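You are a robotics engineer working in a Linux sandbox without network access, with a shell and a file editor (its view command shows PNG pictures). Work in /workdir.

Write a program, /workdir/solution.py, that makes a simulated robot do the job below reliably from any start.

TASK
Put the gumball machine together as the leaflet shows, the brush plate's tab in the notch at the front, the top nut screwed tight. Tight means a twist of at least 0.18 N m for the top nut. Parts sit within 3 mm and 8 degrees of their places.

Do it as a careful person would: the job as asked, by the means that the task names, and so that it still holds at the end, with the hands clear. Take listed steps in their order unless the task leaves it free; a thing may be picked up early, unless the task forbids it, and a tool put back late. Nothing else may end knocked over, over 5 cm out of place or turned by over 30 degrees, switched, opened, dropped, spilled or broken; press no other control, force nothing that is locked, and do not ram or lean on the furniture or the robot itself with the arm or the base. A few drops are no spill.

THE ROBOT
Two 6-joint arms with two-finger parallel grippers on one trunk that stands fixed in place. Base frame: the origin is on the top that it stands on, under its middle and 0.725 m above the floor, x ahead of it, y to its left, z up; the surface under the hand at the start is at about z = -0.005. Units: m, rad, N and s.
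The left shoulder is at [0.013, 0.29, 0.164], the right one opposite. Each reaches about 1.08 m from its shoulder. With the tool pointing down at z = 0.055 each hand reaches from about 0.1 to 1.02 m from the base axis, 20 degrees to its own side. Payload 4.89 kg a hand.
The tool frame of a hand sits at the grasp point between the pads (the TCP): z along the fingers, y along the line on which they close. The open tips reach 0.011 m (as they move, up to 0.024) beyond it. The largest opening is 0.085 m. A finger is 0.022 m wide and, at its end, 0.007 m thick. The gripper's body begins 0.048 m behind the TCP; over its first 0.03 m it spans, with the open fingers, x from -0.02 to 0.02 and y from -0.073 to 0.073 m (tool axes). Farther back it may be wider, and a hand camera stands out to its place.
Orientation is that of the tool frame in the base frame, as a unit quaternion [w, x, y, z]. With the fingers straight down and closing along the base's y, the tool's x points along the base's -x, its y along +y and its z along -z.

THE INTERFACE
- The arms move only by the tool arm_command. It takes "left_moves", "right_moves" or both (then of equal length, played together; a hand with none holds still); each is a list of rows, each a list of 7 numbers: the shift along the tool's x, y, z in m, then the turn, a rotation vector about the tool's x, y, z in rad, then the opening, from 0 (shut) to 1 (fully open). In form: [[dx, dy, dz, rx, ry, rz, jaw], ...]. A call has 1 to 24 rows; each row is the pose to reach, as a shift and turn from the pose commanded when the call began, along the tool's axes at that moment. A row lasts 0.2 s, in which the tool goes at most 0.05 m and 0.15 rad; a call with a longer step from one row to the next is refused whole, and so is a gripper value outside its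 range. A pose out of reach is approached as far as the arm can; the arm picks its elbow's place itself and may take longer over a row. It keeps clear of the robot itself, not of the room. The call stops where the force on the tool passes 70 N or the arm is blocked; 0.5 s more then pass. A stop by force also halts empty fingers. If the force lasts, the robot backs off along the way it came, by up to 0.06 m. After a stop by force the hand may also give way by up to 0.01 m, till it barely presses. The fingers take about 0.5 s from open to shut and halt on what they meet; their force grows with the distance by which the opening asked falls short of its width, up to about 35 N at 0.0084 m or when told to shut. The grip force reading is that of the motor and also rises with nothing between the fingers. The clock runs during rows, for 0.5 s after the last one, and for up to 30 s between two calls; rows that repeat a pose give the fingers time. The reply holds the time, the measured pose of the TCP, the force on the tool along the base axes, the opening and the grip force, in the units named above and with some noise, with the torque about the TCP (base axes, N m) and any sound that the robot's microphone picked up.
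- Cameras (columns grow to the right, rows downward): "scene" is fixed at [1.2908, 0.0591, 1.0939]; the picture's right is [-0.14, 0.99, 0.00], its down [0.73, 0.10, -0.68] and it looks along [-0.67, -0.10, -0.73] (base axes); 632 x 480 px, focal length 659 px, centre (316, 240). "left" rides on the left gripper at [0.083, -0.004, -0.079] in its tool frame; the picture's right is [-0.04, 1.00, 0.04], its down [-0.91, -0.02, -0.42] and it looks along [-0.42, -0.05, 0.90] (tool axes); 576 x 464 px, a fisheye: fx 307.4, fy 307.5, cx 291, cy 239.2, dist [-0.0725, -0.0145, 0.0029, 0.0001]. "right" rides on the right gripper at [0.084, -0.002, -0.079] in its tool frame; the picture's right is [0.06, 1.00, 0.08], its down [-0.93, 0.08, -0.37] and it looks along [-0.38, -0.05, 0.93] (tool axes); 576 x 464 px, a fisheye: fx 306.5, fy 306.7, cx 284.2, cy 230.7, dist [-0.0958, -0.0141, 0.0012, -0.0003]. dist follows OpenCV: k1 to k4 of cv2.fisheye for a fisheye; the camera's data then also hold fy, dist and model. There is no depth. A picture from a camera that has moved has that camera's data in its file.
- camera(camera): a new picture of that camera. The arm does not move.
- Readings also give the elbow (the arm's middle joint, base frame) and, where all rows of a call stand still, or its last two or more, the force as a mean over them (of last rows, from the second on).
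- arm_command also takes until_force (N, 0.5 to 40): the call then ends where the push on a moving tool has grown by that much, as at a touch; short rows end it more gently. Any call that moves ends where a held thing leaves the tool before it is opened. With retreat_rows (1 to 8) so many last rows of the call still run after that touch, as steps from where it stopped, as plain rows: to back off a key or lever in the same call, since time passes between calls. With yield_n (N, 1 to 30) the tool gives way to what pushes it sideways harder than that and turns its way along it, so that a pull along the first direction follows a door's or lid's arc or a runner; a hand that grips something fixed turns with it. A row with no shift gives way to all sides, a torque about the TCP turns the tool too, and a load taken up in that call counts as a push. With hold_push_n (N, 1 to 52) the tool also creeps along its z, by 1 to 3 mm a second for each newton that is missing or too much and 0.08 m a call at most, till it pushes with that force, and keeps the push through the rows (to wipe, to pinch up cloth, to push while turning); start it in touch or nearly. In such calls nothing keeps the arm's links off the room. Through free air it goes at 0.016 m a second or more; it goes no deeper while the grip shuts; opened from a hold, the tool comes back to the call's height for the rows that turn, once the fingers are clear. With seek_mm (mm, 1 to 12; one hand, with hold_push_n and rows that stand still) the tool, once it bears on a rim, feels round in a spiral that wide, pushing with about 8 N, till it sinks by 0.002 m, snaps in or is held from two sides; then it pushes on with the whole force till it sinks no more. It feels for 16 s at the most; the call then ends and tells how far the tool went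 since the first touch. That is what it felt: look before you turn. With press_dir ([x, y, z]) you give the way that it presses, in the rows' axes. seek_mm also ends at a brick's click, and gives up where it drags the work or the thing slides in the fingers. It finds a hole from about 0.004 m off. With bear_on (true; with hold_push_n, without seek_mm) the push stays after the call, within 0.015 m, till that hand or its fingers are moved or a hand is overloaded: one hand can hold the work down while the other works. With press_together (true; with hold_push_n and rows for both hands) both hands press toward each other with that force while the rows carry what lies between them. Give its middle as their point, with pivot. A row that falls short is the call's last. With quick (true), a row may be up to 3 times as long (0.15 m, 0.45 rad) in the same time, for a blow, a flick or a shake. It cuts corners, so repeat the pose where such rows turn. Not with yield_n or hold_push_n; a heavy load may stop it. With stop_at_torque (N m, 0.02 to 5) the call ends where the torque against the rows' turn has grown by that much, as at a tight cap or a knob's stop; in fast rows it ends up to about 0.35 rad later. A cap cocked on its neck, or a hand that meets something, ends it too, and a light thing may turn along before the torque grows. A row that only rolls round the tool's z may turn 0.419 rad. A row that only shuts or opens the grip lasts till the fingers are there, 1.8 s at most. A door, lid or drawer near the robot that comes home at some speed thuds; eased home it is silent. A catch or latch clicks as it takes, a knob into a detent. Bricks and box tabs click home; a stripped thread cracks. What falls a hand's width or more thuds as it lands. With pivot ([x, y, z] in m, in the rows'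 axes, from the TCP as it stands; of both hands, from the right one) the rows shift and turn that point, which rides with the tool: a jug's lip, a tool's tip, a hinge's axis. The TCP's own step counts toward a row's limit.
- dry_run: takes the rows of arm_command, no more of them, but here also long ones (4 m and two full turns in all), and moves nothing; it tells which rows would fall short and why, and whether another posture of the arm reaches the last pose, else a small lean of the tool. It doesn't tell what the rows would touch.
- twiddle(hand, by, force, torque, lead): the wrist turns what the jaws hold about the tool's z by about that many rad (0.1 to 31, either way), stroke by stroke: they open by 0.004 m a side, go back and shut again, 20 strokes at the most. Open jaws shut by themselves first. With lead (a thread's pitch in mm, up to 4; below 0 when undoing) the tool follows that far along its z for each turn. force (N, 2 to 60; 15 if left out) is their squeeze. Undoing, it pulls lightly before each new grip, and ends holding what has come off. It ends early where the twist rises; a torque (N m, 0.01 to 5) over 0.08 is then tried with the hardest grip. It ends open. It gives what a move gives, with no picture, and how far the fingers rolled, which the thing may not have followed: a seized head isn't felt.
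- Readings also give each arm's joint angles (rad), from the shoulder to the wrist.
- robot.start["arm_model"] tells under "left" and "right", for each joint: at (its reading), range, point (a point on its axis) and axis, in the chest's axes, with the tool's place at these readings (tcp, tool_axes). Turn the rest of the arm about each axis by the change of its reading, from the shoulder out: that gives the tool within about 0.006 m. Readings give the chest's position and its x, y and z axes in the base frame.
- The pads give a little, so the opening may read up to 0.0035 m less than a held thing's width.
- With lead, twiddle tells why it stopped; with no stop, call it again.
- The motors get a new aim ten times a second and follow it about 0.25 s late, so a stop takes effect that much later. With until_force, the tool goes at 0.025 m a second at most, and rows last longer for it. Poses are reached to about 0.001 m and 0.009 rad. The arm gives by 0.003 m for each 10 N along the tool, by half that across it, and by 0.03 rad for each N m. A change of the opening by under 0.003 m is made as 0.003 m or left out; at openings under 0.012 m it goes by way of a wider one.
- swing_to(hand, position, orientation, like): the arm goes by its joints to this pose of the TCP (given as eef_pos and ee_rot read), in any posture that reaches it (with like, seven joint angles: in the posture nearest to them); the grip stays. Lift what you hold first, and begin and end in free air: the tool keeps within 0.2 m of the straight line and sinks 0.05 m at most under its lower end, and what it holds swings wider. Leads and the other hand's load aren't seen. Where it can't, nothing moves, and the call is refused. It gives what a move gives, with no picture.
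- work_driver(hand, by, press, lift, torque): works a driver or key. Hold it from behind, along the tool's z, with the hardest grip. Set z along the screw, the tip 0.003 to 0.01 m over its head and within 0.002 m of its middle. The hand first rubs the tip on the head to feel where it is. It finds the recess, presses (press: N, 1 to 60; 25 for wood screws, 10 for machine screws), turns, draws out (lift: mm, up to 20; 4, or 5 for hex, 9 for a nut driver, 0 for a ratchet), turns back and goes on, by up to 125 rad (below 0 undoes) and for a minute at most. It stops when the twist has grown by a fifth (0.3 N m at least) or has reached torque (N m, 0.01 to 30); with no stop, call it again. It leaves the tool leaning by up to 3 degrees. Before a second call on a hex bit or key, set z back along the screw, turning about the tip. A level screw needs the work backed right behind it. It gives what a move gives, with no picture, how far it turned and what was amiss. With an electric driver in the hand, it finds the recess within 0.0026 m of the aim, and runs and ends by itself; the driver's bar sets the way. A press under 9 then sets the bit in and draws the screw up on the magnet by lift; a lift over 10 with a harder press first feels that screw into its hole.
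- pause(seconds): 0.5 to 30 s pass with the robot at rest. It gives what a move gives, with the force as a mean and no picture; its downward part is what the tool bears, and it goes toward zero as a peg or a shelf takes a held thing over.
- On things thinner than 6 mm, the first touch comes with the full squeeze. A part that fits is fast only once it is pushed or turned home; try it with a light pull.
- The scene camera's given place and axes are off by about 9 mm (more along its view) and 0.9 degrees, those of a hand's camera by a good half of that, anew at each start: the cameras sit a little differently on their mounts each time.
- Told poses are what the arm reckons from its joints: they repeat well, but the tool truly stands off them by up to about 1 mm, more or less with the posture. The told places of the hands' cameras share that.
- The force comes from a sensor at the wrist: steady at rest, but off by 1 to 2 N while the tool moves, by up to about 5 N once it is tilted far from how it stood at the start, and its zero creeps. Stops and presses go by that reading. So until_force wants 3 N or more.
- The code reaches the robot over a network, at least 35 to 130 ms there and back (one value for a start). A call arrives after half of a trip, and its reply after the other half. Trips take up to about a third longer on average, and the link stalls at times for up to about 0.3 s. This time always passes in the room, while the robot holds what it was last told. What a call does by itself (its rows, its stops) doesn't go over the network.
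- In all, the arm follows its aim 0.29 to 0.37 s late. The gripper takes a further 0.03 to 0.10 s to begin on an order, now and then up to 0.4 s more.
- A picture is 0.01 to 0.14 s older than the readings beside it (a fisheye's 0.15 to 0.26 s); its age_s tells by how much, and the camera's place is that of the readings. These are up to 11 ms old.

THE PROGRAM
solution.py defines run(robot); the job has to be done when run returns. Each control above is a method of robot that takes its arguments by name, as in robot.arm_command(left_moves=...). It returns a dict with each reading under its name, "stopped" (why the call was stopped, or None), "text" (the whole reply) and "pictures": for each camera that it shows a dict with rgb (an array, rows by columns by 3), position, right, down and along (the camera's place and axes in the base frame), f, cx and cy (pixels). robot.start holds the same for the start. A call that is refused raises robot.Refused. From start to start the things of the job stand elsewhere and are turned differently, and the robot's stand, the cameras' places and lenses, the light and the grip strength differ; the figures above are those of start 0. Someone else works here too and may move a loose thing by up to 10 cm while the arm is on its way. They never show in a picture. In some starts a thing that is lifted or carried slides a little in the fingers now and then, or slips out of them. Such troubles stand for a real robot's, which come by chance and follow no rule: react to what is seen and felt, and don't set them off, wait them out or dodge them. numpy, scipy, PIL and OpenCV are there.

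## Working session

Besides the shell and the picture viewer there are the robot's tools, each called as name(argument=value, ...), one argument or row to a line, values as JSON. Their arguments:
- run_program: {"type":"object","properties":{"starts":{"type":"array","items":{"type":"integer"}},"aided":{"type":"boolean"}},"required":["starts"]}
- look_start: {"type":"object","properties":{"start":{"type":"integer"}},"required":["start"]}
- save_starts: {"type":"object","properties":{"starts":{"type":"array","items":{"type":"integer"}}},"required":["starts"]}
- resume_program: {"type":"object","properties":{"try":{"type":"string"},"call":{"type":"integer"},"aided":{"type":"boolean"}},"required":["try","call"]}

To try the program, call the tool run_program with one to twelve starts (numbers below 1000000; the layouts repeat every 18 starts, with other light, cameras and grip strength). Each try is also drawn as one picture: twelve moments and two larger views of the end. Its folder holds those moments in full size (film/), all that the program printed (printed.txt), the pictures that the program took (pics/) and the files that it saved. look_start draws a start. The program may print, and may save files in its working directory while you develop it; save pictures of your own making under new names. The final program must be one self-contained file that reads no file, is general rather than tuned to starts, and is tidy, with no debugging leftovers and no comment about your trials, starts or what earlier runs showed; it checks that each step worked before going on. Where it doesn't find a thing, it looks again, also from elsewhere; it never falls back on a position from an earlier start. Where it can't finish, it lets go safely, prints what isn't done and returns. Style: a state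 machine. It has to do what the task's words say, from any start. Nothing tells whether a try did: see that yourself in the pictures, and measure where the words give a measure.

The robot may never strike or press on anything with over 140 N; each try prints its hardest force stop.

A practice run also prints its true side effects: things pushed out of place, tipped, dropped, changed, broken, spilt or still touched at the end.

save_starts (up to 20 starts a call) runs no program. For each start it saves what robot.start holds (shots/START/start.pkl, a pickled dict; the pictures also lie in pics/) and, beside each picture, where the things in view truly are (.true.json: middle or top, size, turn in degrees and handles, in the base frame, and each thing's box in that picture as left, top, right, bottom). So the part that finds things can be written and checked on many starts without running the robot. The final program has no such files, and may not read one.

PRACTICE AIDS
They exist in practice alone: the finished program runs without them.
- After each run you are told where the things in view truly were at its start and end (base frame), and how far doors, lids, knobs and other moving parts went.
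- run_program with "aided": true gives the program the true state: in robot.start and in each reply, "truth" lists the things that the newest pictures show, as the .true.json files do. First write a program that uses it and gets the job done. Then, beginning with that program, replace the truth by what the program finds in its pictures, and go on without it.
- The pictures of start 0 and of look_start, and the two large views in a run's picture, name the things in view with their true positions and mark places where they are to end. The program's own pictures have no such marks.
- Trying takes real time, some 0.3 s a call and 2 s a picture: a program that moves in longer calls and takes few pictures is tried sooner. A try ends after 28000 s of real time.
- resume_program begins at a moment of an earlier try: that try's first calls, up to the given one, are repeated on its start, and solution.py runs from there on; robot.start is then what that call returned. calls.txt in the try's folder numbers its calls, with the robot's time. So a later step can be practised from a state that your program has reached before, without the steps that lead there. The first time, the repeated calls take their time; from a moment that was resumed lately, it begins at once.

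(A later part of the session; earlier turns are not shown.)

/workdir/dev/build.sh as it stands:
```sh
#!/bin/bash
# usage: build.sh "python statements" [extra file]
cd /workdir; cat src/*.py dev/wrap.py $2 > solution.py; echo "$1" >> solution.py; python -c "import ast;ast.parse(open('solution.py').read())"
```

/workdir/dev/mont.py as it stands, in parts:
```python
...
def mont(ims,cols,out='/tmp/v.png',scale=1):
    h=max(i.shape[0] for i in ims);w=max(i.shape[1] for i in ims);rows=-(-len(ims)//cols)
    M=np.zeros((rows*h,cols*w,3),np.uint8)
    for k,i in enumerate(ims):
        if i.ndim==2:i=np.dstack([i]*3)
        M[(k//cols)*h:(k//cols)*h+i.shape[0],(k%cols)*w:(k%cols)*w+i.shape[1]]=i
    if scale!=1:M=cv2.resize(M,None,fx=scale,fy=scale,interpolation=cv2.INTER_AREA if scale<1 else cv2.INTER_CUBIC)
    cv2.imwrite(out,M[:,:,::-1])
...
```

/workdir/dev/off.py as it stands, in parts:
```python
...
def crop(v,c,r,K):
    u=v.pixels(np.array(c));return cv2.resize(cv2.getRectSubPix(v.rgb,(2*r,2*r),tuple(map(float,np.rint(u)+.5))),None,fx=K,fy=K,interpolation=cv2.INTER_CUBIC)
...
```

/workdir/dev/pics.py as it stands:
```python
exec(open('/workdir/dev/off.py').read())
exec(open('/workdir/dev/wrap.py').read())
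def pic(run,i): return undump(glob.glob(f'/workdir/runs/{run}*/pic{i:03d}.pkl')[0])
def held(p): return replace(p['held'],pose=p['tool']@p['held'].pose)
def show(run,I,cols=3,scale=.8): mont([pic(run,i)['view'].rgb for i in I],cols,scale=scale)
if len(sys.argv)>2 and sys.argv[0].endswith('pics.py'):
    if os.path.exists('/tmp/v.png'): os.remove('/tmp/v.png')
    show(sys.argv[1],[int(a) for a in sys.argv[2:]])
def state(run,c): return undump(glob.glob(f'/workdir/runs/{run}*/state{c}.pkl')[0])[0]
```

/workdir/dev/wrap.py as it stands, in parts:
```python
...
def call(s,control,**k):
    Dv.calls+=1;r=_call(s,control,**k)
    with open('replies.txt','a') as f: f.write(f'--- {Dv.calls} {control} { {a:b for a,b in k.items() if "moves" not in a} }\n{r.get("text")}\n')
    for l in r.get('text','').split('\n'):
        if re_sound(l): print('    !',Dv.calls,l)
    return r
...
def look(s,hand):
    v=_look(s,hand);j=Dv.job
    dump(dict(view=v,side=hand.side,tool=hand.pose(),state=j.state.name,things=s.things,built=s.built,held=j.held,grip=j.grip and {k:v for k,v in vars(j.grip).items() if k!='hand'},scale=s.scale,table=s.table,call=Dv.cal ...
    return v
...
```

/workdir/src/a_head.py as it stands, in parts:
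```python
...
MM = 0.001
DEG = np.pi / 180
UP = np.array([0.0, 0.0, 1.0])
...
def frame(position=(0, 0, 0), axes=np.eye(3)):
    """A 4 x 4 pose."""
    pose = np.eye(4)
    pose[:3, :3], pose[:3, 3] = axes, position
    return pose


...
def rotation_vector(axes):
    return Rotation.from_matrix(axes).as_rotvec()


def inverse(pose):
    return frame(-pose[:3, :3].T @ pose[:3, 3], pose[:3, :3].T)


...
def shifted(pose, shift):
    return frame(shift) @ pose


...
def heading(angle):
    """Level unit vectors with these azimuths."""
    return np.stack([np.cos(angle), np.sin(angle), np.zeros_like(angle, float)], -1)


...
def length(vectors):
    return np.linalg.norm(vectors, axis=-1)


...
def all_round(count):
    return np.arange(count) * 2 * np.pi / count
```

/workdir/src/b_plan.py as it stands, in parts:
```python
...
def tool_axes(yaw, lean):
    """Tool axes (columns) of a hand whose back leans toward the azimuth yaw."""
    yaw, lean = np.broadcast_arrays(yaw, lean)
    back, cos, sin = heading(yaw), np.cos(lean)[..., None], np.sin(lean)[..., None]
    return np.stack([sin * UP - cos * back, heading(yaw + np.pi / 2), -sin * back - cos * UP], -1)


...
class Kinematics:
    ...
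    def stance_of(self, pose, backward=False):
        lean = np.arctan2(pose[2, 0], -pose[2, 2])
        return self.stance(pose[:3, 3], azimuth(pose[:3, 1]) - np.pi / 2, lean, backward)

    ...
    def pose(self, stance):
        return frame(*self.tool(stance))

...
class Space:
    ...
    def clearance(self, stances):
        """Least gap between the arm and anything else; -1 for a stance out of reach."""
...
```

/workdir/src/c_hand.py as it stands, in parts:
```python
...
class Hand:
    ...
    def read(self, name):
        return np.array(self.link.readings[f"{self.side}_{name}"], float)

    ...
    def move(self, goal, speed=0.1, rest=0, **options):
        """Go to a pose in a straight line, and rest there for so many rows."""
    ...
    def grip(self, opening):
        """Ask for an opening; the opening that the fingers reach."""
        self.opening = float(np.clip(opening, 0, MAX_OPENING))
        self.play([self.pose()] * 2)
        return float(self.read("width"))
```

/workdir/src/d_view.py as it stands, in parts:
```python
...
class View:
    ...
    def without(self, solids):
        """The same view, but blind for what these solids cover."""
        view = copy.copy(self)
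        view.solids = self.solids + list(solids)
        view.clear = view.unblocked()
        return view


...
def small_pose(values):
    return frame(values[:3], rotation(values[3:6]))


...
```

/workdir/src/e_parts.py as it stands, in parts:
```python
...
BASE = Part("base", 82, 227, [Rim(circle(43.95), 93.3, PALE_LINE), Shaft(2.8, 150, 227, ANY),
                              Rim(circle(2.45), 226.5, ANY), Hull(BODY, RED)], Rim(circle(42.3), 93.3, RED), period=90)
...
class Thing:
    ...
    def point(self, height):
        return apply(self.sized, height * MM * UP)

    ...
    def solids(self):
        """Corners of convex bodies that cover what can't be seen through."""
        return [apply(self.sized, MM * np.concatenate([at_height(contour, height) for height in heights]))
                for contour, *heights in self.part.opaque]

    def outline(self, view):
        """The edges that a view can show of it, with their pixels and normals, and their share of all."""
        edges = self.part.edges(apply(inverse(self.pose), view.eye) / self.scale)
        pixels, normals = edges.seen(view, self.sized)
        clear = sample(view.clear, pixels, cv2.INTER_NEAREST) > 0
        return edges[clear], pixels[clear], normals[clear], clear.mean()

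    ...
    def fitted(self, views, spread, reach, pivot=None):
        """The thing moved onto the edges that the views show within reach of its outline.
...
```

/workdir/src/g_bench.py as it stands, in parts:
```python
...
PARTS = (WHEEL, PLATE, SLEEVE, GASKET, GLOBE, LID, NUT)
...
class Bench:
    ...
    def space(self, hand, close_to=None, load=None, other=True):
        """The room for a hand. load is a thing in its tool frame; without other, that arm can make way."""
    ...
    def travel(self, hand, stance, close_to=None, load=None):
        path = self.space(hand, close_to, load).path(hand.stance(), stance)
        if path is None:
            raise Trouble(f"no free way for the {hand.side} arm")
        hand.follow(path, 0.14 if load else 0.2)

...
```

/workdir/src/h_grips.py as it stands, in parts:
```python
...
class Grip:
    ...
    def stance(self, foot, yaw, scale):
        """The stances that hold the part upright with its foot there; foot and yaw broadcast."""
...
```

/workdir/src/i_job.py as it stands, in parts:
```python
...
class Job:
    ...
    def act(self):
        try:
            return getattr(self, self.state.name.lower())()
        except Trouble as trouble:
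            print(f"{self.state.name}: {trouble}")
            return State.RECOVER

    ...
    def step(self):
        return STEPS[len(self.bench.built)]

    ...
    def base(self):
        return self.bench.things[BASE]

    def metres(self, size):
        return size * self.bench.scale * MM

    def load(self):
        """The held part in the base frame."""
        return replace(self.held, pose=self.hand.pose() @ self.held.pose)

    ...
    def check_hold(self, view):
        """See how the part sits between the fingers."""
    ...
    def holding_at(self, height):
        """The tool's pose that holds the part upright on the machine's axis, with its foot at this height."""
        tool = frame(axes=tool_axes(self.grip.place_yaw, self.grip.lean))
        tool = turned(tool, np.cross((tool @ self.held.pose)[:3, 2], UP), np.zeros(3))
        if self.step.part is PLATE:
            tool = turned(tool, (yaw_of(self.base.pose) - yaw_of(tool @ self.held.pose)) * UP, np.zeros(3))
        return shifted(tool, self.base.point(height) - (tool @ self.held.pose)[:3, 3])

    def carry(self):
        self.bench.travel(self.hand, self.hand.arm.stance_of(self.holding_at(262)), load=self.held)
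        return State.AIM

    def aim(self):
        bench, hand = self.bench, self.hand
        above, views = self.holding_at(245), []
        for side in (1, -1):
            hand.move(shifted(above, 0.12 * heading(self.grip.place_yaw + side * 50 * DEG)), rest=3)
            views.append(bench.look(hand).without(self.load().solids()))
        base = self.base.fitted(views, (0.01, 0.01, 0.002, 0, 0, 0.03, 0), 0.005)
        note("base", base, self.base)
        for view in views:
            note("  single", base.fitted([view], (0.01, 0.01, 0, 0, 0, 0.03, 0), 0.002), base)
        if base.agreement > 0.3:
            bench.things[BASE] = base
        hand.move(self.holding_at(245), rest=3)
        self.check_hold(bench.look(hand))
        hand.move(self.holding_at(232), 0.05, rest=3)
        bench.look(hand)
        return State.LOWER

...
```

```bash
cd /workdir && python - <<'EOF'
p='src/i_job.py';s=open(p).read()
a=s.index("    def aim(self):");b=s.index("        base = self.base.fitted(views")
s=s[:a]+'''    def look_past(self, view):
        """Two views of the machine past the held part, with the hand turned as it is for this view."""
        bench, hand, above = self.bench, self.hand, self.hand.pose()
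        shifts = np.concatenate([reach * heading(all_round(18)) for reach in (0.06, 0.09, 0.12)])
        stances = np.array([hand.arm.stance_of(shifted(above, shift)) for shift in shifts])
        free = bench.space(hand, load=self.held).clearance(np.linspace(hand.stance(), stances, 6)[1:]).min(0) > 0.004
        view = view.without(self.load().solids())
        sight = free * [replace(self.base, pose=shifted(self.base.pose, -shift)).outline(view)[3] for shift in shifts]
        worth = np.outer(sight, sight) * np.minimum(length(shifts - shifts[:, None]), 0.15)
        views = []
        for chosen in np.unravel_index(np.argmax(worth), worth.shape):
            bench.travel(hand, stances[chosen], load=self.held)
            views.append(bench.look(hand).without(self.load().solids()))
        return views

    def aim(self):
        bench, hand = self.bench, self.hand
        view = bench.look(hand)
        self.check_hold(view)
        views = self.look_past(view)
'''+s[b:]
s=s.replace("""        hand.move(self.holding_at(245), rest=3)
""","""        bench.travel(hand, hand.arm.stance_of(self.holding_at(255)), load=self.held)
""").replace("holding_at(262)","holding_at(255)")
open(p,'w').write(s)
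EOF
dev/build.sh "Dv.stop=(5,'CHOOSE');Dv.resume=('013',133)"
```

```text
(no output)
```

resume_program(
  try="013_start0",
  call=133,
  aided=true,
)

```text
start 0: the program ran to its end; ended at 386 s after 89 calls; force stops 0; side effects: none; picture: runs/014_start0/film.png
truly, at the start (base frame, m): candy wheel middle [0.52, -0.192, 0.009], turned 179.0 degrees; brush plate middle [0.373, 0.004, 0.003], turned 74.0 degrees; rod sleeve middle [0.24, -0.238, 0.036], turned -81.0 degrees; gasket middle [0.639, -0.306, -0.001], turned -49.0 degrees; globe middle [0.166, 0.175, 0.053], turned -151.0 degrees; gumball machine lid middle [0.489, -0.347, 0.011], turned -23.0 degrees; top nut middle [0.21, -0.124, 0.007], turned 105.0 degrees; leaflet middle [0.356, -0.508, 0.123], turned 146.0 degrees; gumball machine base middle [0.324, -0.137, 0.111], turned -175.0 degrees
truly, at the end (base frame, m): candy wheel middle [0.325, -0.144, 0.081], turned -179.0 degrees; brush plate middle [0.323, -0.129, 0.087], turned -173.0 degrees; rod sleeve middle [0.325, -0.143, 0.136], turned -81.0 degrees; gasket middle [0.325, -0.143, 0.088], turned -21.0 degrees; globe middle [0.324, -0.182, 0.147], turned 175.0 degrees; gumball machine lid middle [0.489, -0.347, 0.011], turned -23.0 degrees; top nut middle [0.21, -0.124, 0.007], turned 105.0 degrees; gumball machine base middle [0.325, -0.137, 0.111], turned -175.0 degrees; scrap tray middle [-0.124, 0.207, 0.006], turned 142.0 degrees; thumb nut middle [-0.186, 0.091, 0.008], turned 42.0 degrees
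-0.3058  0.095 ]
[call 173 t 307 real 75] 3 CARRY
[call 175 t 316 real 86] 3 AIM
    held gasket pic 70 agree 0.73 seen 0.64 shift [-2.3   0.56 -2.18] turn [ 0.98  1.06 -0.  ] at [ 0.3213 -0.1446  0.2555]
    base base pic 72 agree 0.74 seen 1.69 shift [1.73 0.7  0.04] turn [0.   0.   0.82] at [ 0.3254 -0.1429 -0.0046]
      single base pic 72 agree 0.81 seen 0.89 shift [ 0.15 -0.31  0.  ] turn [ 0.    0.   -0.28] at [ 0.3255 -0.1432 -0.0046]
      single base pic 72 agree 0.69 seen 0.79 shift [0.14 0.39 0.  ] turn [0.   0.   0.09] at [ 0.3255 -0.1425 -0.0046]
    held gasket pic 73 agree 0.75 seen 0.64 shift [ 0.18 -0.18  0.37] turn [0.56 0.24 0.  ] at [ 0.3253 -0.1422  0.2565]
[call 184 t 330 real 107] 3 LOWER
    lower 220 220.0 [-0.4  0.3  0. ] [ 0.01 -0.04  0.04] None
    lower 205 204.6 [-0.6 -0.1 -0.2] [ 0.04 -0.06  0.02] None
    lower 190 190.1 [-0.3 -0.6 -0.5] [ 0.08  0.   -0.03] None
    lower 150 150.8 [ 0.3 -0.8 -0.4] [ 0.11  0.08 -0.07] None
    lower 110 109.2 [ 0.2 -0.3  0.1] [ 0.1   0.01 -0.05] None
    lower 98 98.7 [-0.4  0.1 -0.9] [0.   0.02 0.03] None
    lower 88 89.0 [ 0.4 -0.3 -1.1] [ 0.11  0.01 -0.03] stopped in row 5 (right hand): the force on the tool changed by as much as was asked; the commanded pose now lies on the row's line, as far along as the tool got
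[call 198 t 348 real 135] 3 RELEASE
[call 203 t 354 real 143] 4 CHOOSE
    grip right {'lean': 0, 'side': -1, 'pick_yaw': 60, 'place_yaw': 375}
[call 203 t 354 real 143] 4 APPROACH
    seen globe pic 84 agree 0.76 seen 1.00 shift [-0.14  0.86  0.54] turn [0. 0. 0.] at [ 0.1662  0.1753 -0.0049]
    seen globe pic 85 agree 0.81 seen 1.00 shift [-0.21  0.45  0.01] turn [0. 0. 0.] at [ 0.166   0.1757 -0.0049]
[call 208 t 362 real 150] 4 GRASP
    width 0.0044 0.004099077015467513
    held globe pic 86 agree 0.88 seen 0.81 shift [ 1.19 -0.71  0.24] turn [-0.22 -0.49  0.  ] at [ 0.1672  0.1764 -0.0046]
    held globe pic 87 agree 0.90 seen 0.73 shift [ 1.07 -0.28 -0.37] turn [-0.1  -0.44 -0.  ] at [0.1675 0.1764 0.095 ]
[call 216 t 373 real 163] 4 CARRY
[call 218 t 382 real 173] 4 AIM
    held globe pic 88 agree 0.29 seen 0.77 shift [ 7.56 -2.77 -2.11] turn [-0.94 -3.06 -0.  ] at [ 0.3338 -0.1451  0.2542]
    ! 222 heard: thud
    ! 222 stopped in row 7 (right hand): the held thing left the tool; the commanded pose is now the measured one
AIM: stopped in row 7 (right hand): the held thing left the tool; the commanded pose is now the measured one
[call 222 t 386 real 181] 4 RECOVER
```

```bash
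cd /workdir && head -30 runs/014_start0/printed.txt | cut -c1-150; python dev/pics.py 014 64 67 69 81 82 83 85 87 88; grep -A16 -E '^--- (213|215|218|220) ' runs/014_start0/replies.txt | grep -E -- '---|right_(mean|moment|width|grasp)'
```

```text
[call 133 t 248 real 0] 2 AIM
    held rod sleeve pic 53 agree 0.52 seen 0.66 shift [0.45 0.02 2.58] turn [-0.05  1.44  0.  ] at [ 0.3234 -0.1439  0.2661]
    base base pic 55 agree 0.80 seen 1.88 shift [-0.07  0.11  0.45] turn [ 0.    0.   -0.59] at [ 0.3236 -0.1435 -0.0046]
      single base pic 55 agree 0.85 seen 0.92 shift [ 0.17 -0.25  0.  ] turn [0.   0.   0.39] at [ 0.3238 -0.1438 -0.0046]
      single base pic 55 agree 0.75 seen 0.96 shift [-0.09  0.02  0.  ] turn [ 0.    0.   -0.31] at [ 0.3235 -0.1435 -0.0046]
    held rod sleeve pic 56 agree 0.48 seen 0.66 shift [-0.06  0.14  2.74] turn [ 0.18 -0.14  0.  ] at [ 0.3231 -0.1427  0.2599]
[call 142 t 260 real 18] 2 LOWER
    lower 220 219.6 [ 0.  -0.3 -0.4] [ 0.   -0.01  0.05] None
    lower 205 204.8 [ 0.4 -0.2 -0.8] [0.03 0.04 0.08] None
    lower 190 190.5 [ 0.5 -0.1 -0.8] [ 0.03 -0.03  0.05] None
    lower 150 149.6 [ 0.4 -0.2 -0.4] [0.   0.03 0.06] None
    lower 110 110.0 [ 0.3 -0.4 -0.2] [0.01 0.06 0.06] None
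    lower 98 102.3 [ 0.5 -0.1  0.8] [ 0.02 -0.03  0.05] stopped in row 5 (left hand): the force on the tool changed by as much as was asked; the comma
[call 154 t 276 real 46] 2 RELEASE
[call 159 t 281 real 53] 3 CHOOSE
    grip right {'lean': 42, 'side': 1, 'pick_yaw': 0, 'place_yaw': 30}
[call 159 t 281 real 53] 3 APPROACH
    seen gasket pic 66 agree 0.99 seen 0.80 shift [0.95 1.24 0.72] turn [0. 0. 0.] at [ 0.6407 -0.3058 -0.0047]
    seen gasket pic 67 agree 0.82 seen 0.79 shift [-0.13  0.07  0.95] turn [0. 0. 0.] at [ 0.6406 -0.3057 -0.0038]
[call 165 t 296 real 64] 3 GRASP
    width 0.008 0.0084031078817084
    held gasket pic 68 agree 0.87 seen 0.63 shift [-0.08 -0.01 -0.42] turn [-0.32  0.32 -0.  ] at [ 0.6405 -0.3057 -0.0042]
    held gasket pic 69 agree 0.69 seen 0.64 shift [ 0.18 -0.33 -0.15] turn [-0.17  0.33 -0.  ] at [ 0.6413 -0.3058  0.095 ]
[call 173 t 307 real 75] 3 CARRY
[call 175 t 316 real 86] 3 AIM
    held gasket pic 70 agree 0.73 seen 0.64 shift [-2.3   0.56 -2.18] turn [ 0.98  1.06 -0.  ] at [ 0.3213 -0.1446  0.2555]
    base base pic 72 agree 0.74 seen 1.69 shift [1.73 0.7  0.04] turn [0.   0.   0.82] at [ 0.3254 -0.1429 -0.0046]
      single base pic 72 agree 0.81 seen 0.89 shift [ 0.15 -0.31  0.  ] turn [ 0.    0.   -0.28] at [ 0.3255 -0.1432 -0.0046]
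      single base pic 72 agree 0.69 seen 0.79 shift [0.14 0.39 0.  ] turn [0.   0.   0.09] at [ 0.3255 -0.1425 -0.0046]
    held gasket pic 73 agree 0.75 seen 0.64 shift [ 0.18 -0.18  0.37] turn [0.56 0.24 0.  ] at [ 0.3253 -0.1422  0.2565]
--- 213 camera {'camera': 'right'}
--- 214 arm_command {}
right_moment: [-0.08, -0.1, -0.02]
right_width: 0.0044
--- 215 arm_command {}
right_mean force: [0.07, -0.39, -2.08]
right_moment: [0.03, -0.07, 0.0]
right_width: 0.0044
--- 218 arm_command {}
right_mean force: [0.3, 0.17, -1.76]
right_moment: [-0.12, 0.01, -0.02]
right_width: 0.004
--- 220 arm_command {}
right_mean force: [-0.67, 0.04, -1.73]
right_moment: [-0.08, -0.14, 0.0]
right_width: 0.004
```

View /tmp/v.png

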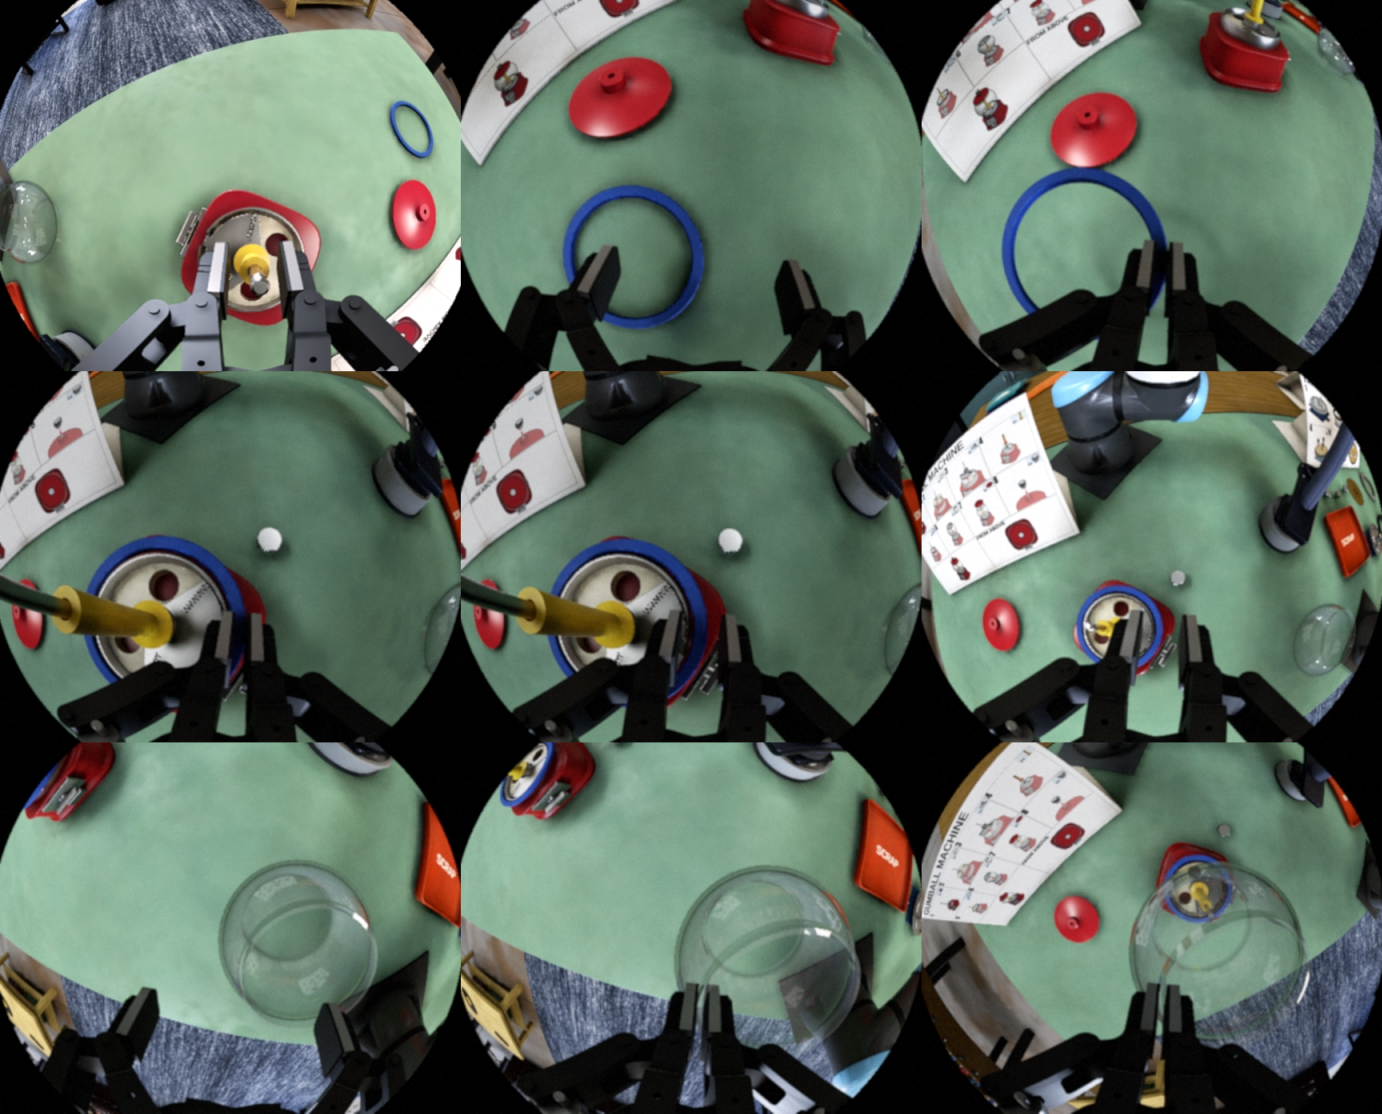

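```bash
cd /workdir && rm -f /tmp/v.png; cat > /tmp/t.py <<'EOF'
exec(open('/workdir/dev/pics.py').read())
ims=[]
for i in (86,87,88):
    v=pic('014',i)['view'];ims.append(cv2.resize(v.rgb[135:435,235:535],None,fx=2.2,fy=2.2,interpolation=cv2.INTER_CUBIC))
for i in (69,70,73):
    v=pic('014',i)['view'];ims.append(cv2.resize(v.rgb[164:464,60:360],None,fx=2.2,fy=2.2,interpolation=cv2.INTER_CUBIC))
mont(ims,3,scale=.8)
EOF
python /tmp/t.py;  grep -A24 -E '^--- (222) ' runs/014_start0/replies.txt | grep -v left_
```

```text
--- 222 arm_command {}
time: 386.2
right_eef_pos: [0.2968, -0.0992, 0.4302]
right_ee_rot: [0.001, -0.131, 0.991, 0.002]
right_force: [1.0, 0.1, -1.2]
right_moment: [-0.03, 0.15, 0.0]
right_width: 0.0
right_grasp_force: 28.3
right_joint angles: [0.59, -0.25, 0.0, 1.573, 1.325, 1.567, 0.326]
right_elbow: [-0.031, -0.4729, 0.5762]
right joints allow a turn about the tool's z of: [2.618, -3.316]
chest position: [0.0001, -0.0002, 0.164]
chest axes: [[1.0, 0.0, 0.0], [0.0, 1.0, 0.0], [0.0, 0.0, 1.0]]
heard: thud
stopped in row 7 (right hand): the held thing left the tool; the commanded pose is now the measured one
```

View /tmp/v.png

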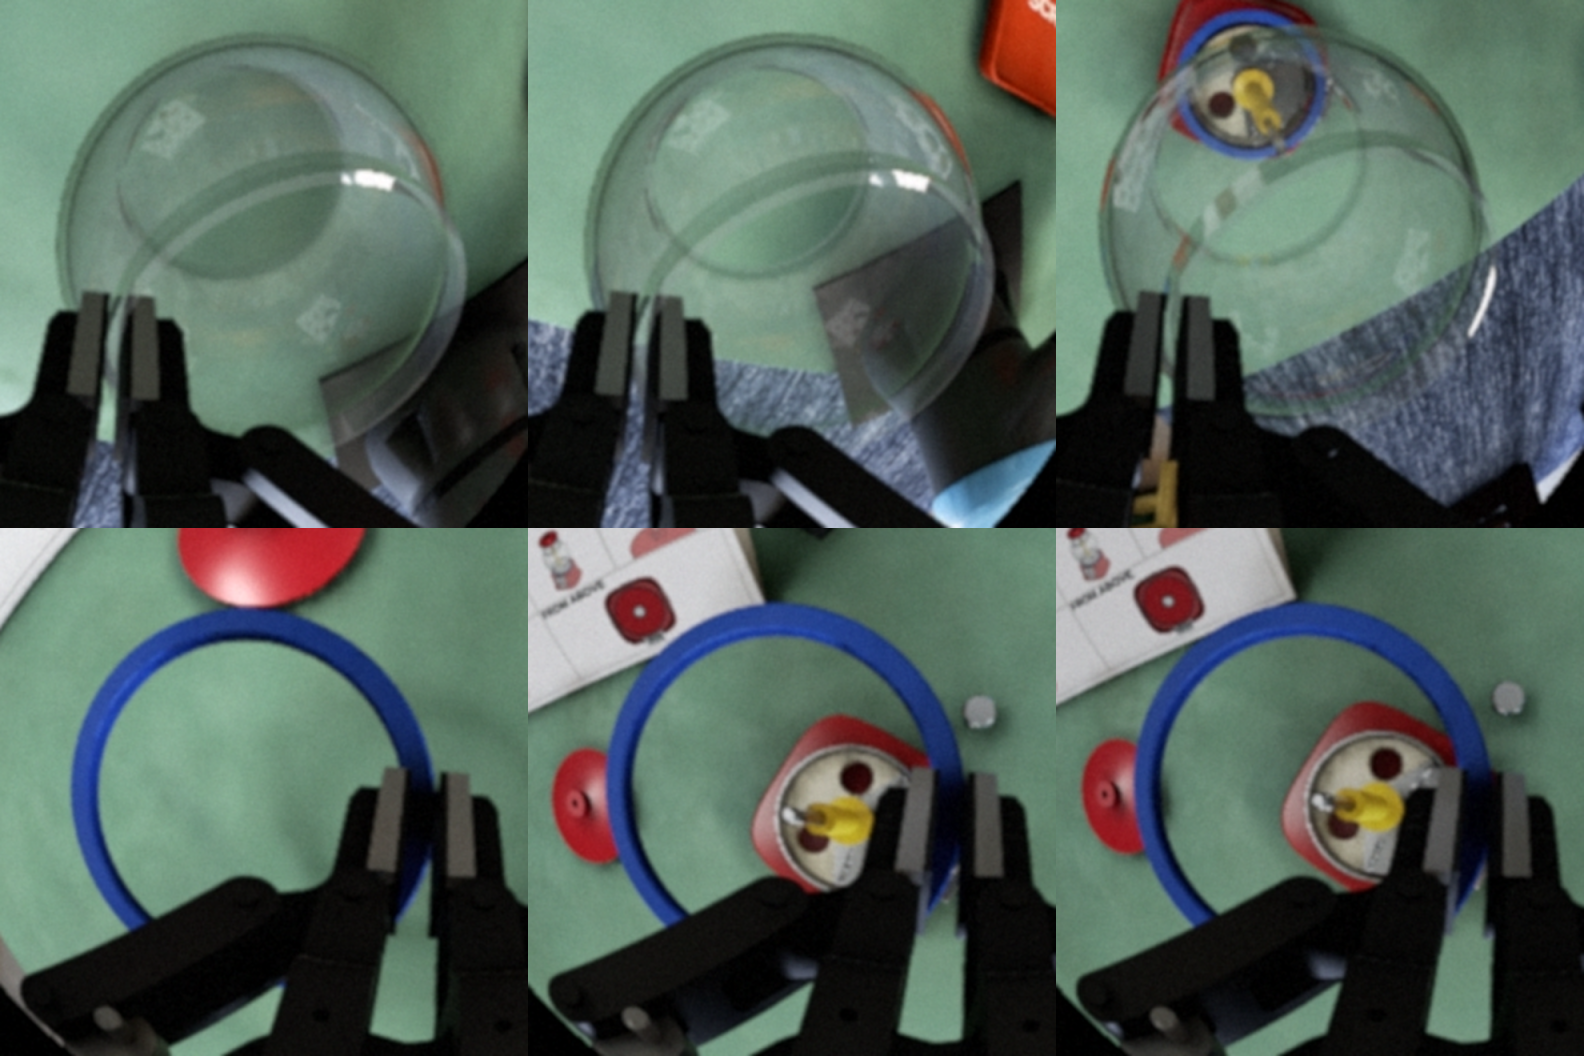

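View /workdir/runs/014_start0/film.png

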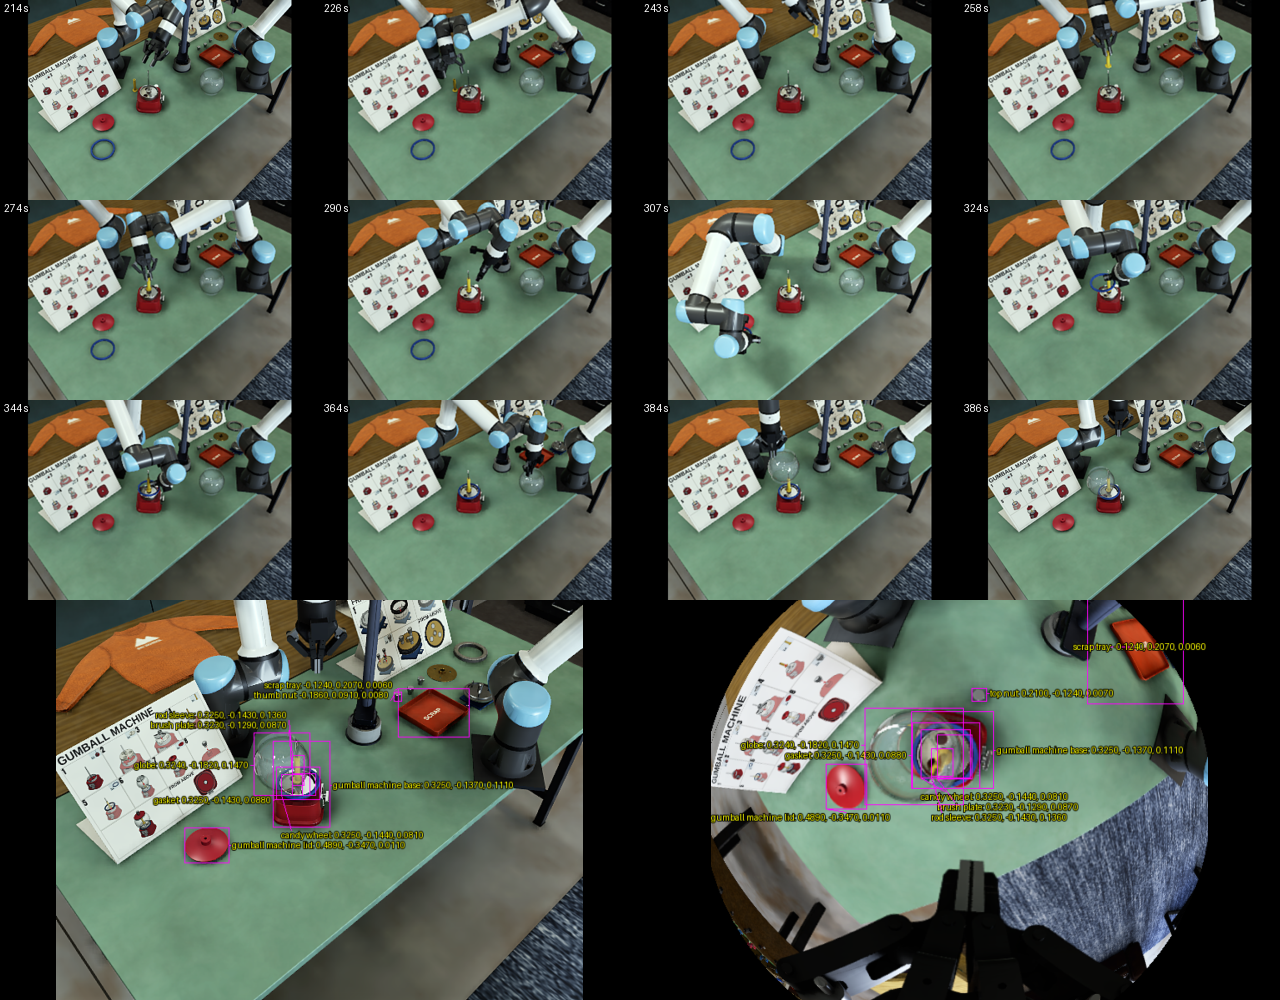

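```bash
cd /workdir && cat > /tmp/probe.py <<'EOF'
def gfit(j,view,tool=None):
    tool=j.hand.pose() if tool is None else tool;load=replace(j.held,pose=tool@j.held.pose);step=j.step
    pivot = frame(load.point(step.low + 5) + j.grip.side * j.metres(step.aside) * tool[:3, 1], tool[:3, :3] @ tool_axes(0, j.grip.lean).T)
    T=[replace(load,pose=pivot@small_pose([0,0,-dz*MM,0,ry*DEG,0])@inverse(pivot)@load.pose).fitted([view],(.0003,.0003,.005,3*DEG,8*DEG,0,0),.005,pivot) for dz in(0,4,8) for ry in(-10,0,10)]
    t=max(T,key=lambda t:t.agreement);d=inverse(pivot)@t.pose@inverse(load.pose)@pivot
    print('agree %.2f'%t.agreement,(d[:3,3]*1e3).round(2),(rotation_vector(d[:3,:3])/DEG).round(2),j.hand.read('width'),j.bench.link.readings['time'])
def probe(j):
    h=j.hand;B=j.bench;p=shifted(h.pose(),-.08*UP);gfit(j,B.look(h))
    h.move(p,rest=2);gfit(j,B.look(h))
    for k in range(3):
        B.link.call('pause',seconds=5);gfit(j,B.look(h))
    for k in range(10):
        r=h.move(shifted(p,(.08*(1-k%2),0,0)),.14,rest=2);gfit(j,B.look(h))
        if r['stopped']: break
EOF
cat > /tmp/t.py <<'EOF'
exec(open('/workdir/dev/pics.py').read());exec(open('/tmp/probe.py').read())
j=state('014',216)
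for i in (86,87,88): p=pic('014',i);gfit(j,p['view'],p['tool'])
EOF
python /tmp/t.py; dev/build.sh "Dv.resume=('014',216)" /tmp/probe.py
```

```text
agree 0.89 [-0.    0.    0.21] [ 0.2   0.67 -0.  ] 0.0044 373.3
agree 0.89 [ 0.    0.   -0.02] [-0. -0.  0.] 0.0044 373.3
agree 0.70 [-0.03 -0.77 -7.23] [-5.21  0.21  0.  ] 0.0044 373.3
```

resume_program(
  try="014_start0",
  call=216,
  aided=true,
)

```text
start 0: the program ran to its end; ended at 411 s after 29 calls; force stops 0; side effects: none; picture: runs/015_start0/film.png
truly, at the start (base frame, m): candy wheel middle [0.52, -0.192, 0.009], turned 179.0 degrees; brush plate middle [0.373, 0.004, 0.003], turned 74.0 degrees; rod sleeve middle [0.24, -0.238, 0.036], turned -81.0 degrees; gasket middle [0.639, -0.306, -0.001], turned -49.0 degrees; globe middle [0.166, 0.175, 0.053], turned -151.0 degrees; gumball machine lid middle [0.489, -0.347, 0.011], turned -23.0 degrees; top nut middle [0.21, -0.124, 0.007], turned 105.0 degrees; leaflet middle [0.356, -0.508, 0.123], turned 146.0 degrees; gumball machine base middle [0.324, -0.137, 0.111], turned -175.0 degrees
truly, at the end (base frame, m): candy wheel middle [0.324, -0.143, 0.081], turned -179.0 degrees; brush plate middle [0.323, -0.128, 0.087], turned -175.0 degrees; rod sleeve middle [0.326, -0.143, 0.136], turned -84.0 degrees; gasket middle [0.324, -0.144, 0.088], turned -22.0 degrees; globe middle [0.131, 0.173, 0.053], turned -150.0 degrees; gumball machine lid middle [0.489, -0.347, 0.011], turned -23.0 degrees; top nut middle [0.21, -0.124, 0.007], turned 105.0 degrees; gumball machine base middle [0.324, -0.137, 0.111], turned -175.0 degrees; scrap tray middle [-0.124, 0.207, 0.006], turned 142.0 degrees; thumb nut middle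 [-0.186, 0.091, 0.008], turned 42.0 degrees
agree 0.16 [ 0.    0.02 -1.31] [1.27 8.79 0.11] 0.0 369.3
agree 0.16 [ 0.25  0.37 -4.26] [4.58 6.51 0.4 ] 0.0 371.9
agree 0.16 [-0.3  -0.24 -6.25] [-3.16  4.2  -0.  ] 0.0 377.7
agree 0.14 [ 0.46  0.69 -5.16] [4.67 6.76 0.41] 0.0 383.6
agree 0.17 [-0.01  0.04 -0.81] [ 2.92  6.4  -0.  ] 0.0 389.4
agree 0.07 [-0.01  0.03 -1.17] [ 2.53 17.11  0.22] 0.0 391.5
agree 0.18 [ 0.26  0.23 -4.42] [2.87 6.34 0.25] 0.0 393.6
agree 0.07 [-0.01  0.05 -3.35] [ 2.77 16.23  0.24] 0.0 395.7
agree 0.18 [0.01 0.   3.43] [1.46 6.39 0.13] 0.0 397.7
agree 0.06 [-0.01  0.06 -3.75] [ 3.63 13.86  0.32] 0.0 399.8
agree 0.19 [0.01 0.02 6.86] [3.65 6.4  0.32] 0.0 401.8
agree 0.07 [ 0.11  0.4  -3.79] [4.96 8.38 0.43] 0.0 403.9
agree 0.17 [-0.37  0.39 -5.45] [ 4.75  5.25 -0.  ] 0.0 406.1
agree 0.07 [-0.12  0.42 -7.07] [ 2.8  -9.12 -0.25] 0.0 408.2
agree 0.21 [ 0.26  0.38 -4.63] [4.69 6.27 0.41] 0.0 410.4
```

```bash
cd /workdir && python - <<'EOF'
s=open('/tmp/probe.py').read()
s=s.replace("""def probe(j):
""","""def probe(j):
    j.state=j.act();j.bench.built=list(PARTS[:4])
    while j.state.name not in('CARRY','DONE'): j.state=j.act()
""").replace("range(3)","range(2)").replace("range(10)","range(8)")
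open('/tmp/probe.py','w').write(s)
EOF
dev/build.sh "" /tmp/probe.py
```

```text
(no output)
```

run_program(
  starts=[0,1,2],
  aided=true,
)

```text
start 0: the program ran to its end; ended at 144 s after 69 calls; force stops 0; side effects: gum globe is still touched; picture: runs/016_start0/film.png
truly, at the start (base frame, m): candy wheel middle [0.52, -0.192, 0.009], turned 179.0 degrees; brush plate middle [0.373, 0.004, 0.003], turned 74.0 degrees; rod sleeve middle [0.24, -0.238, 0.036], turned -81.0 degrees; gasket middle [0.639, -0.306, -0.001], turned -49.0 degrees; globe middle [0.166, 0.175, 0.053], turned -151.0 degrees; gumball machine lid middle [0.489, -0.347, 0.011], turned -23.0 degrees; top nut middle [0.21, -0.124, 0.007], turned 105.0 degrees; leaflet middle [0.356, -0.508, 0.123], turned 146.0 degrees; gumball machine base middle [0.324, -0.137, 0.111], turned -175.0 degrees
truly, at the end (base frame, m): candy wheel middle [0.52, -0.192, 0.009], turned 179.0 degrees; brush plate middle [0.373, 0.004, 0.003], turned 74.0 degrees; rod sleeve middle [0.24, -0.238, 0.036], turned -81.0 degrees; gasket middle [0.639, -0.306, -0.001], turned -49.0 degrees; globe middle [0.168, 0.175, 0.073], turned -152.0 degrees; gumball machine lid middle [0.489, -0.347, 0.011], turned -23.0 degrees; top nut middle [0.21, -0.124, 0.007], turned 105.0 degrees; gumball machine base middle [0.324, -0.137, 0.111], turned -175.0 degrees; scrap tray middle [-0.124, 0.207, 0.006], turned 142.0 degrees; thumb nut middle [-0.186, 0.091, 0.008], turned 42.0 degrees
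[call 0 t 0 real 0] 0 SURVEY
[call 31 t 80 real 76] 4 CHOOSE
    grip right {'lean': 0, 'side': -1, 'pick_yaw': 60, 'place_yaw': 375}
[call 31 t 80 real 76] 4 APPROACH
    seen globe pic 13 agree 0.76 seen 1.00 shift [-0.57  0.74  0.6 ] turn [0. 0. 0.] at [ 0.166   0.1751 -0.0045]
    seen globe pic 14 agree 0.82 seen 1.00 shift [-0.12  0.39 -0.09] turn [0. 0. 0.] at [ 0.1659  0.1754 -0.0046]
[call 38 t 102 real 92] 4 GRASP
    width 0.0044 0.004097244508159713
    held globe pic 15 agree 0.87 seen 0.81 shift [ 1.37 -0.69  0.25] turn [-0.22 -0.56  0.  ] at [ 0.1672  0.1763 -0.0043]
    held globe pic 16 agree 0.88 seen 0.73 shift [ 0.42 -0.41 -0.43] turn [-0.14 -0.17 -0.  ] at [0.1676 0.1764 0.0952]
agree 0.89 [-0.   -0.    0.04] [-0.  0. -0.] 0.0044 113.0
agree 0.88 [-0.02 -0.01  0.34] [ 0.09  0.32 -0.  ] 0.0044 115.4
agree 0.88 [-0.02 -0.02  0.19] [-0.11  0.27 -0.  ] 0.0044 121.3
agree 0.89 [-0.   -0.    0.16] [-0.2   0.28  0.  ] 0.0044 127.2
agree 0.89 [-0.03 -0.02 -0.07] [-0.14  0.45 -0.  ] 0.0044 129.3
agree 0.88 [-0.01 -0.05  0.2 ] [-0.5   0.11 -0.  ] 0.0044 131.3
agree 0.88 [-0.   -0.01 -0.12] [-0.69  0.35 -0.  ] 0.0044 133.4
agree 0.88 [-0.   -0.03  0.1 ] [-0.22  0.01  0.  ] 0.0044 135.5
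agree 0.90 [-0.   -0.   -0.02] [-0.23  0.11  0.  ] 0.0044 137.6
agree 0.89 [-0.   -0.01  0.44] [-0.45  0.05  0.  ] 0.0044 139.7
agree 0.88 [-0.   -0.01 -0.07] [-0.55  0.3   0.  ] 0.0044 141.8
agree 0.88 [-0.   -0.01  0.37] [-0.45  0.08  0.  ] 0.0044 143.8

start 1: the program ran to its end; ended at 138 s after 68 calls; force stops 0; side effects: gum globe is still touched; picture: runs/016_start1/film.png
truly, at the start (base frame, m): candy wheel middle [0.226, -0.279, 0.009], turned 146.0 degrees; brush plate middle [0.273, -0.051, 0.004], turned 157.0 degrees; rod sleeve middle [0.496, -0.221, 0.037], turned 144.0 degrees; gasket middle [0.762, -0.349, -0.001], turned 98.0 degrees; globe middle [0.175, 0.133, 0.056], turned 65.0 degrees; gumball machine lid middle [0.462, -0.427, 0.011], turned 150.0 degrees; top nut middle [0.147, -0.052, 0.007], turned 162.0 degrees; leaflet middle [0.338, -0.6, 0.118], turned 130.0 degrees; gumball machine base middle [0.345, -0.166, 0.116], turned 121.0 degrees
truly, at the end (base frame, m): candy wheel middle [0.226, -0.279, 0.009], turned 146.0 degrees; brush plate middle [0.273, -0.051, 0.004], turned 157.0 degrees; rod sleeve middle [0.496, -0.221, 0.037], turned 144.0 degrees; gasket middle [0.762, -0.349, -0.001], turned 98.0 degrees; globe middle [0.176, 0.134, 0.076], turned 63.0 degrees; gumball machine lid middle [0.462, -0.427, 0.011], turned 150.0 degrees; top nut middle [0.147, -0.052, 0.007], turned 162.0 degrees; gumball machine base middle [0.345, -0.166, 0.116], turned 121.0 degrees; scrap tray middle [-0.1, 0.21, 0.007], turned -174.0 degrees; thumb nut middle [-0.172, 0.076, 0.008], turned 23.0 degrees
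[call 0 t 0 real 0] 0 SURVEY
[call 31 t 80 real 77] 4 CHOOSE
    grip right {'lean': 0, 'side': -1, 'pick_yaw': 60, 'place_yaw': 375}
[call 31 t 80 real 77] 4 APPROACH
    seen globe pic 13 agree 0.81 seen 1.00 shift [-1.35  1.35 -1.46] turn [0. 0. 0.] at [ 0.1742  0.1332 -0.0057]
    seen globe pic 14 agree 0.83 seen 1.00 shift [-0.13  0.17  0.22] turn [0. 0. 0.] at [ 0.1741  0.1334 -0.0055]
[call 37 t 97 real 89] 4 GRASP
    width 0.0043 0.004263660349427246
    held globe pic 15 agree 0.87 seen 0.81 shift [ 2.15  0.4  -0.33] turn [ 0.12 -0.86 -0.  ] at [ 0.1748  0.1355 -0.0058]
    held globe pic 16 agree 0.86 seen 0.77 shift [ 0.09 -0.72 -0.51] turn [-0.24 -0.04 -0.  ] at [0.1769 0.1335 0.094 ]
agree 0.86 [-0.   -0.   -0.08] [ 0.1   0.06 -0.  ] 0.0043 107.7
agree 0.89 [ 0.    0.01 -0.23] [ 0.47 -0.09  0.  ] 0.0043 110.0
agree 0.93 [ 0.01  0.01 -0.33] [ 0.27 -0.16 -0.  ] 0.0043 115.9
agree 0.90 [ 0.    0.   -0.04] [ 0.22 -0.15 -0.  ] 0.0043 121.7
agree 0.93 [ 0.   -0.    0.23] [ 0.   -0.05 -0.  ] 0.0043 123.7
agree 0.90 [-0.01  0.01 -0.27] [ 0.23  0.13 -0.  ] 0.0043 125.7
agree 0.92 [-0.   -0.02  0.29] [-0.07  0.06  0.  ] 0.0043 127.7
agree 0.89 [-0.   -0.    0.28] [-0.11  0.01  0.  ] 0.0043 129.7
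agree 0.93 [ 0.   -0.    0.27] [ 0.01 -0.28  0.  ] 0.0043 131.8
agree 0.88 [ 0.   -0.   -0.02] [-0.12 -0.21 -0.  ] 0.0043 133.8
agree 0.92 [-0.   -0.    0.46] [0.   0.05 0.  ] 0.0043 135.8
agree 0.90 [-0.   -0.01 -0.23] [0.01 0.05 0.  ] 0.0043 137.8

start 2: the program ran to its end; ended at 136 s after 68 calls; force stops 0; side effects: gum globe is still touched; picture: runs/016_start2/film.png
truly, at the start (base frame, m): candy wheel middle [0.556, -0.26, 0.014], turned 133.0 degrees; brush plate middle [0.311, -0.02, 0.008], turned -138.0 degrees; rod sleeve middle [0.516, -0.037, 0.043], turned -104.0 degrees; gasket middle [0.782, -0.4, 0.003], turned 8.0 degrees; globe middle [0.165, 0.069, 0.062], turned -151.0 degrees; gumball machine lid middle [0.503, -0.401, 0.016], turned 33.0 degrees; top nut middle [0.267, -0.283, 0.012], turned -42.0 degrees; leaflet middle [0.361, -0.572, 0.131], turned 146.0 degrees; gumball machine base middle [0.381, -0.187, 0.124], turned 163.0 degrees
truly, at the end (base frame, m): candy wheel middle [0.556, -0.26, 0.014], turned 133.0 degrees; brush plate middle [0.311, -0.02, 0.008], turned -138.0 degrees; rod sleeve middle [0.516, -0.037, 0.043], turned -104.0 degrees; gasket middle [0.782, -0.4, 0.003], turned 8.0 degrees; globe middle [0.164, 0.07, 0.082], turned -150.0 degrees; gumball machine lid middle [0.503, -0.401, 0.016], turned 33.0 degrees; top nut middle [0.267, -0.283, 0.012], turned -42.0 degrees; scrap tray middle [-0.028, 0.179, 0.011], turned 139.0 degrees; thumb nut middle [-0.123, 0.045, 0.013], turned 24.0 degrees; thumb nut middle [-0.166, 0.089, 0.013], turned 58.0 degrees; thumb nut middle [-0.214, 0.14, 0.013], turned 55.0 degrees; gumball machine base middle [0.381, -0.187, 0.124], turned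 163.0 degrees; clamp plate middle [-0.289, 0.207, 0.006], turned 139.0 degrees
[call 0 t 0 real 0] 0 SURVEY
[call 31 t 80 real 79] 4 CHOOSE
    grip right {'lean': 0, 'side': 1, 'pick_yaw': 68, 'place_yaw': 382}
[call 31 t 80 real 79] 4 APPROACH
    seen globe pic 13 agree 0.80 seen 1.00 shift [-0.54  0.51 -0.89] turn [0. 0. 0.] at [ 0.1652  0.0689 -0.0018]
    seen globe pic 14 agree 0.88 seen 1.00 shift [-0.34 -0.14  0.02] turn [0. 0. 0.] at [ 0.1649  0.0688 -0.0017]
[call 37 t 96 real 91] 4 GRASP
    width 0.0049 0.004396810866905884
    held globe pic 15 agree 0.93 seen 0.80 shift [ 1.05  0.14 -0.31] turn [ 0.05 -0.41 -0.  ] at [ 0.1652  0.0698 -0.0021]
    held globe pic 16 agree 0.88 seen 0.79 shift [ 0.27 -0.28 -0.28] turn [-0.08 -0.1   0.  ] at [0.1653 0.0706 0.0983]
agree 0.89 [0.   0.   0.05] [ 0.01 -0.    0.  ] 0.0049 106.6
agree 0.96 [-0.    0.01  0.65] [0.36 0.37 0.  ] 0.0049 109.0
agree 0.93 [-0.    0.01  1.39] [ 0.52 -0.02  0.  ] 0.0049 114.8
agree 0.93 [-0.    0.01  1.47] [ 0.57  0.03 -0.  ] 0.0049 120.6
agree 0.93 [0.   0.01 1.01] [ 0.36 -0.07 -0.  ] 0.0049 122.4
agree 0.93 [-0.    0.01  1.2 ] [ 0.67  0.11 -0.  ] 0.0049 124.3
agree 0.94 [-0.01  0.06  0.45] [0.6  0.09 0.  ] 0.0049 126.2
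agree 0.93 [-0.    0.01  1.13] [ 0.56 -0.01  0.  ] 0.0049 128.1
agree 0.93 [-0.    0.01  0.82] [ 0.6  0.2 -0. ] 0.0049 130.0
agree 0.93 [-0.    0.01  0.67] [ 0.52  0.14 -0.  ] 0.0049 131.8
agree 0.96 [-0.02  0.14  0.89] [0.78 0.13 0.  ] 0.0049 133.7
agree 0.93 [-0.    0.01  1.15] [0.77 0.13 0.  ] 0.0049 135.6
```

```bash
cd /workdir && rm -f /tmp/v.png; cat > /tmp/t.py <<'EOF'
exec(open('/workdir/dev/pics.py').read())
ims=[]
for r,i in (('011',14),('012',32),('012',50),('014',84),('014',87)):
    p=pic(r,i);ims.append(crop(p['view'],p['things'][BASE].point(70),80,3))
p=pic('012',46);ims.append(cv2.resize(p['view'].rgb[60:300,336:576],None,fx=2,fy=2,interpolation=cv2.INTER_CUBIC))
v=pic('011',16)['view'];ims.append(cv2.resize(v.rgb[0:240,0:240],None,fx=2,fy=2,interpolation=cv2.INTER_CUBIC))
v=pic('011',14)['view'];ims.append(cv2.resize(v.rgb[40:200,0:160],None,fx=3,fy=3,interpolation=cv2.INTER_CUBIC))
mont(ims,3)
EOF
python /tmp/t.py; ls runs/015_start0/film pics | head -30
```

```text
pics:

runs/015_start0/film:
00_243s.png
01_258s.png
02_271s.png
03_289s.png
04_307s.png
05_324s.png
06_324s.png
07_342s.png
08_361s.png
09_384s.png
10_404s.png
11_411s.png
```

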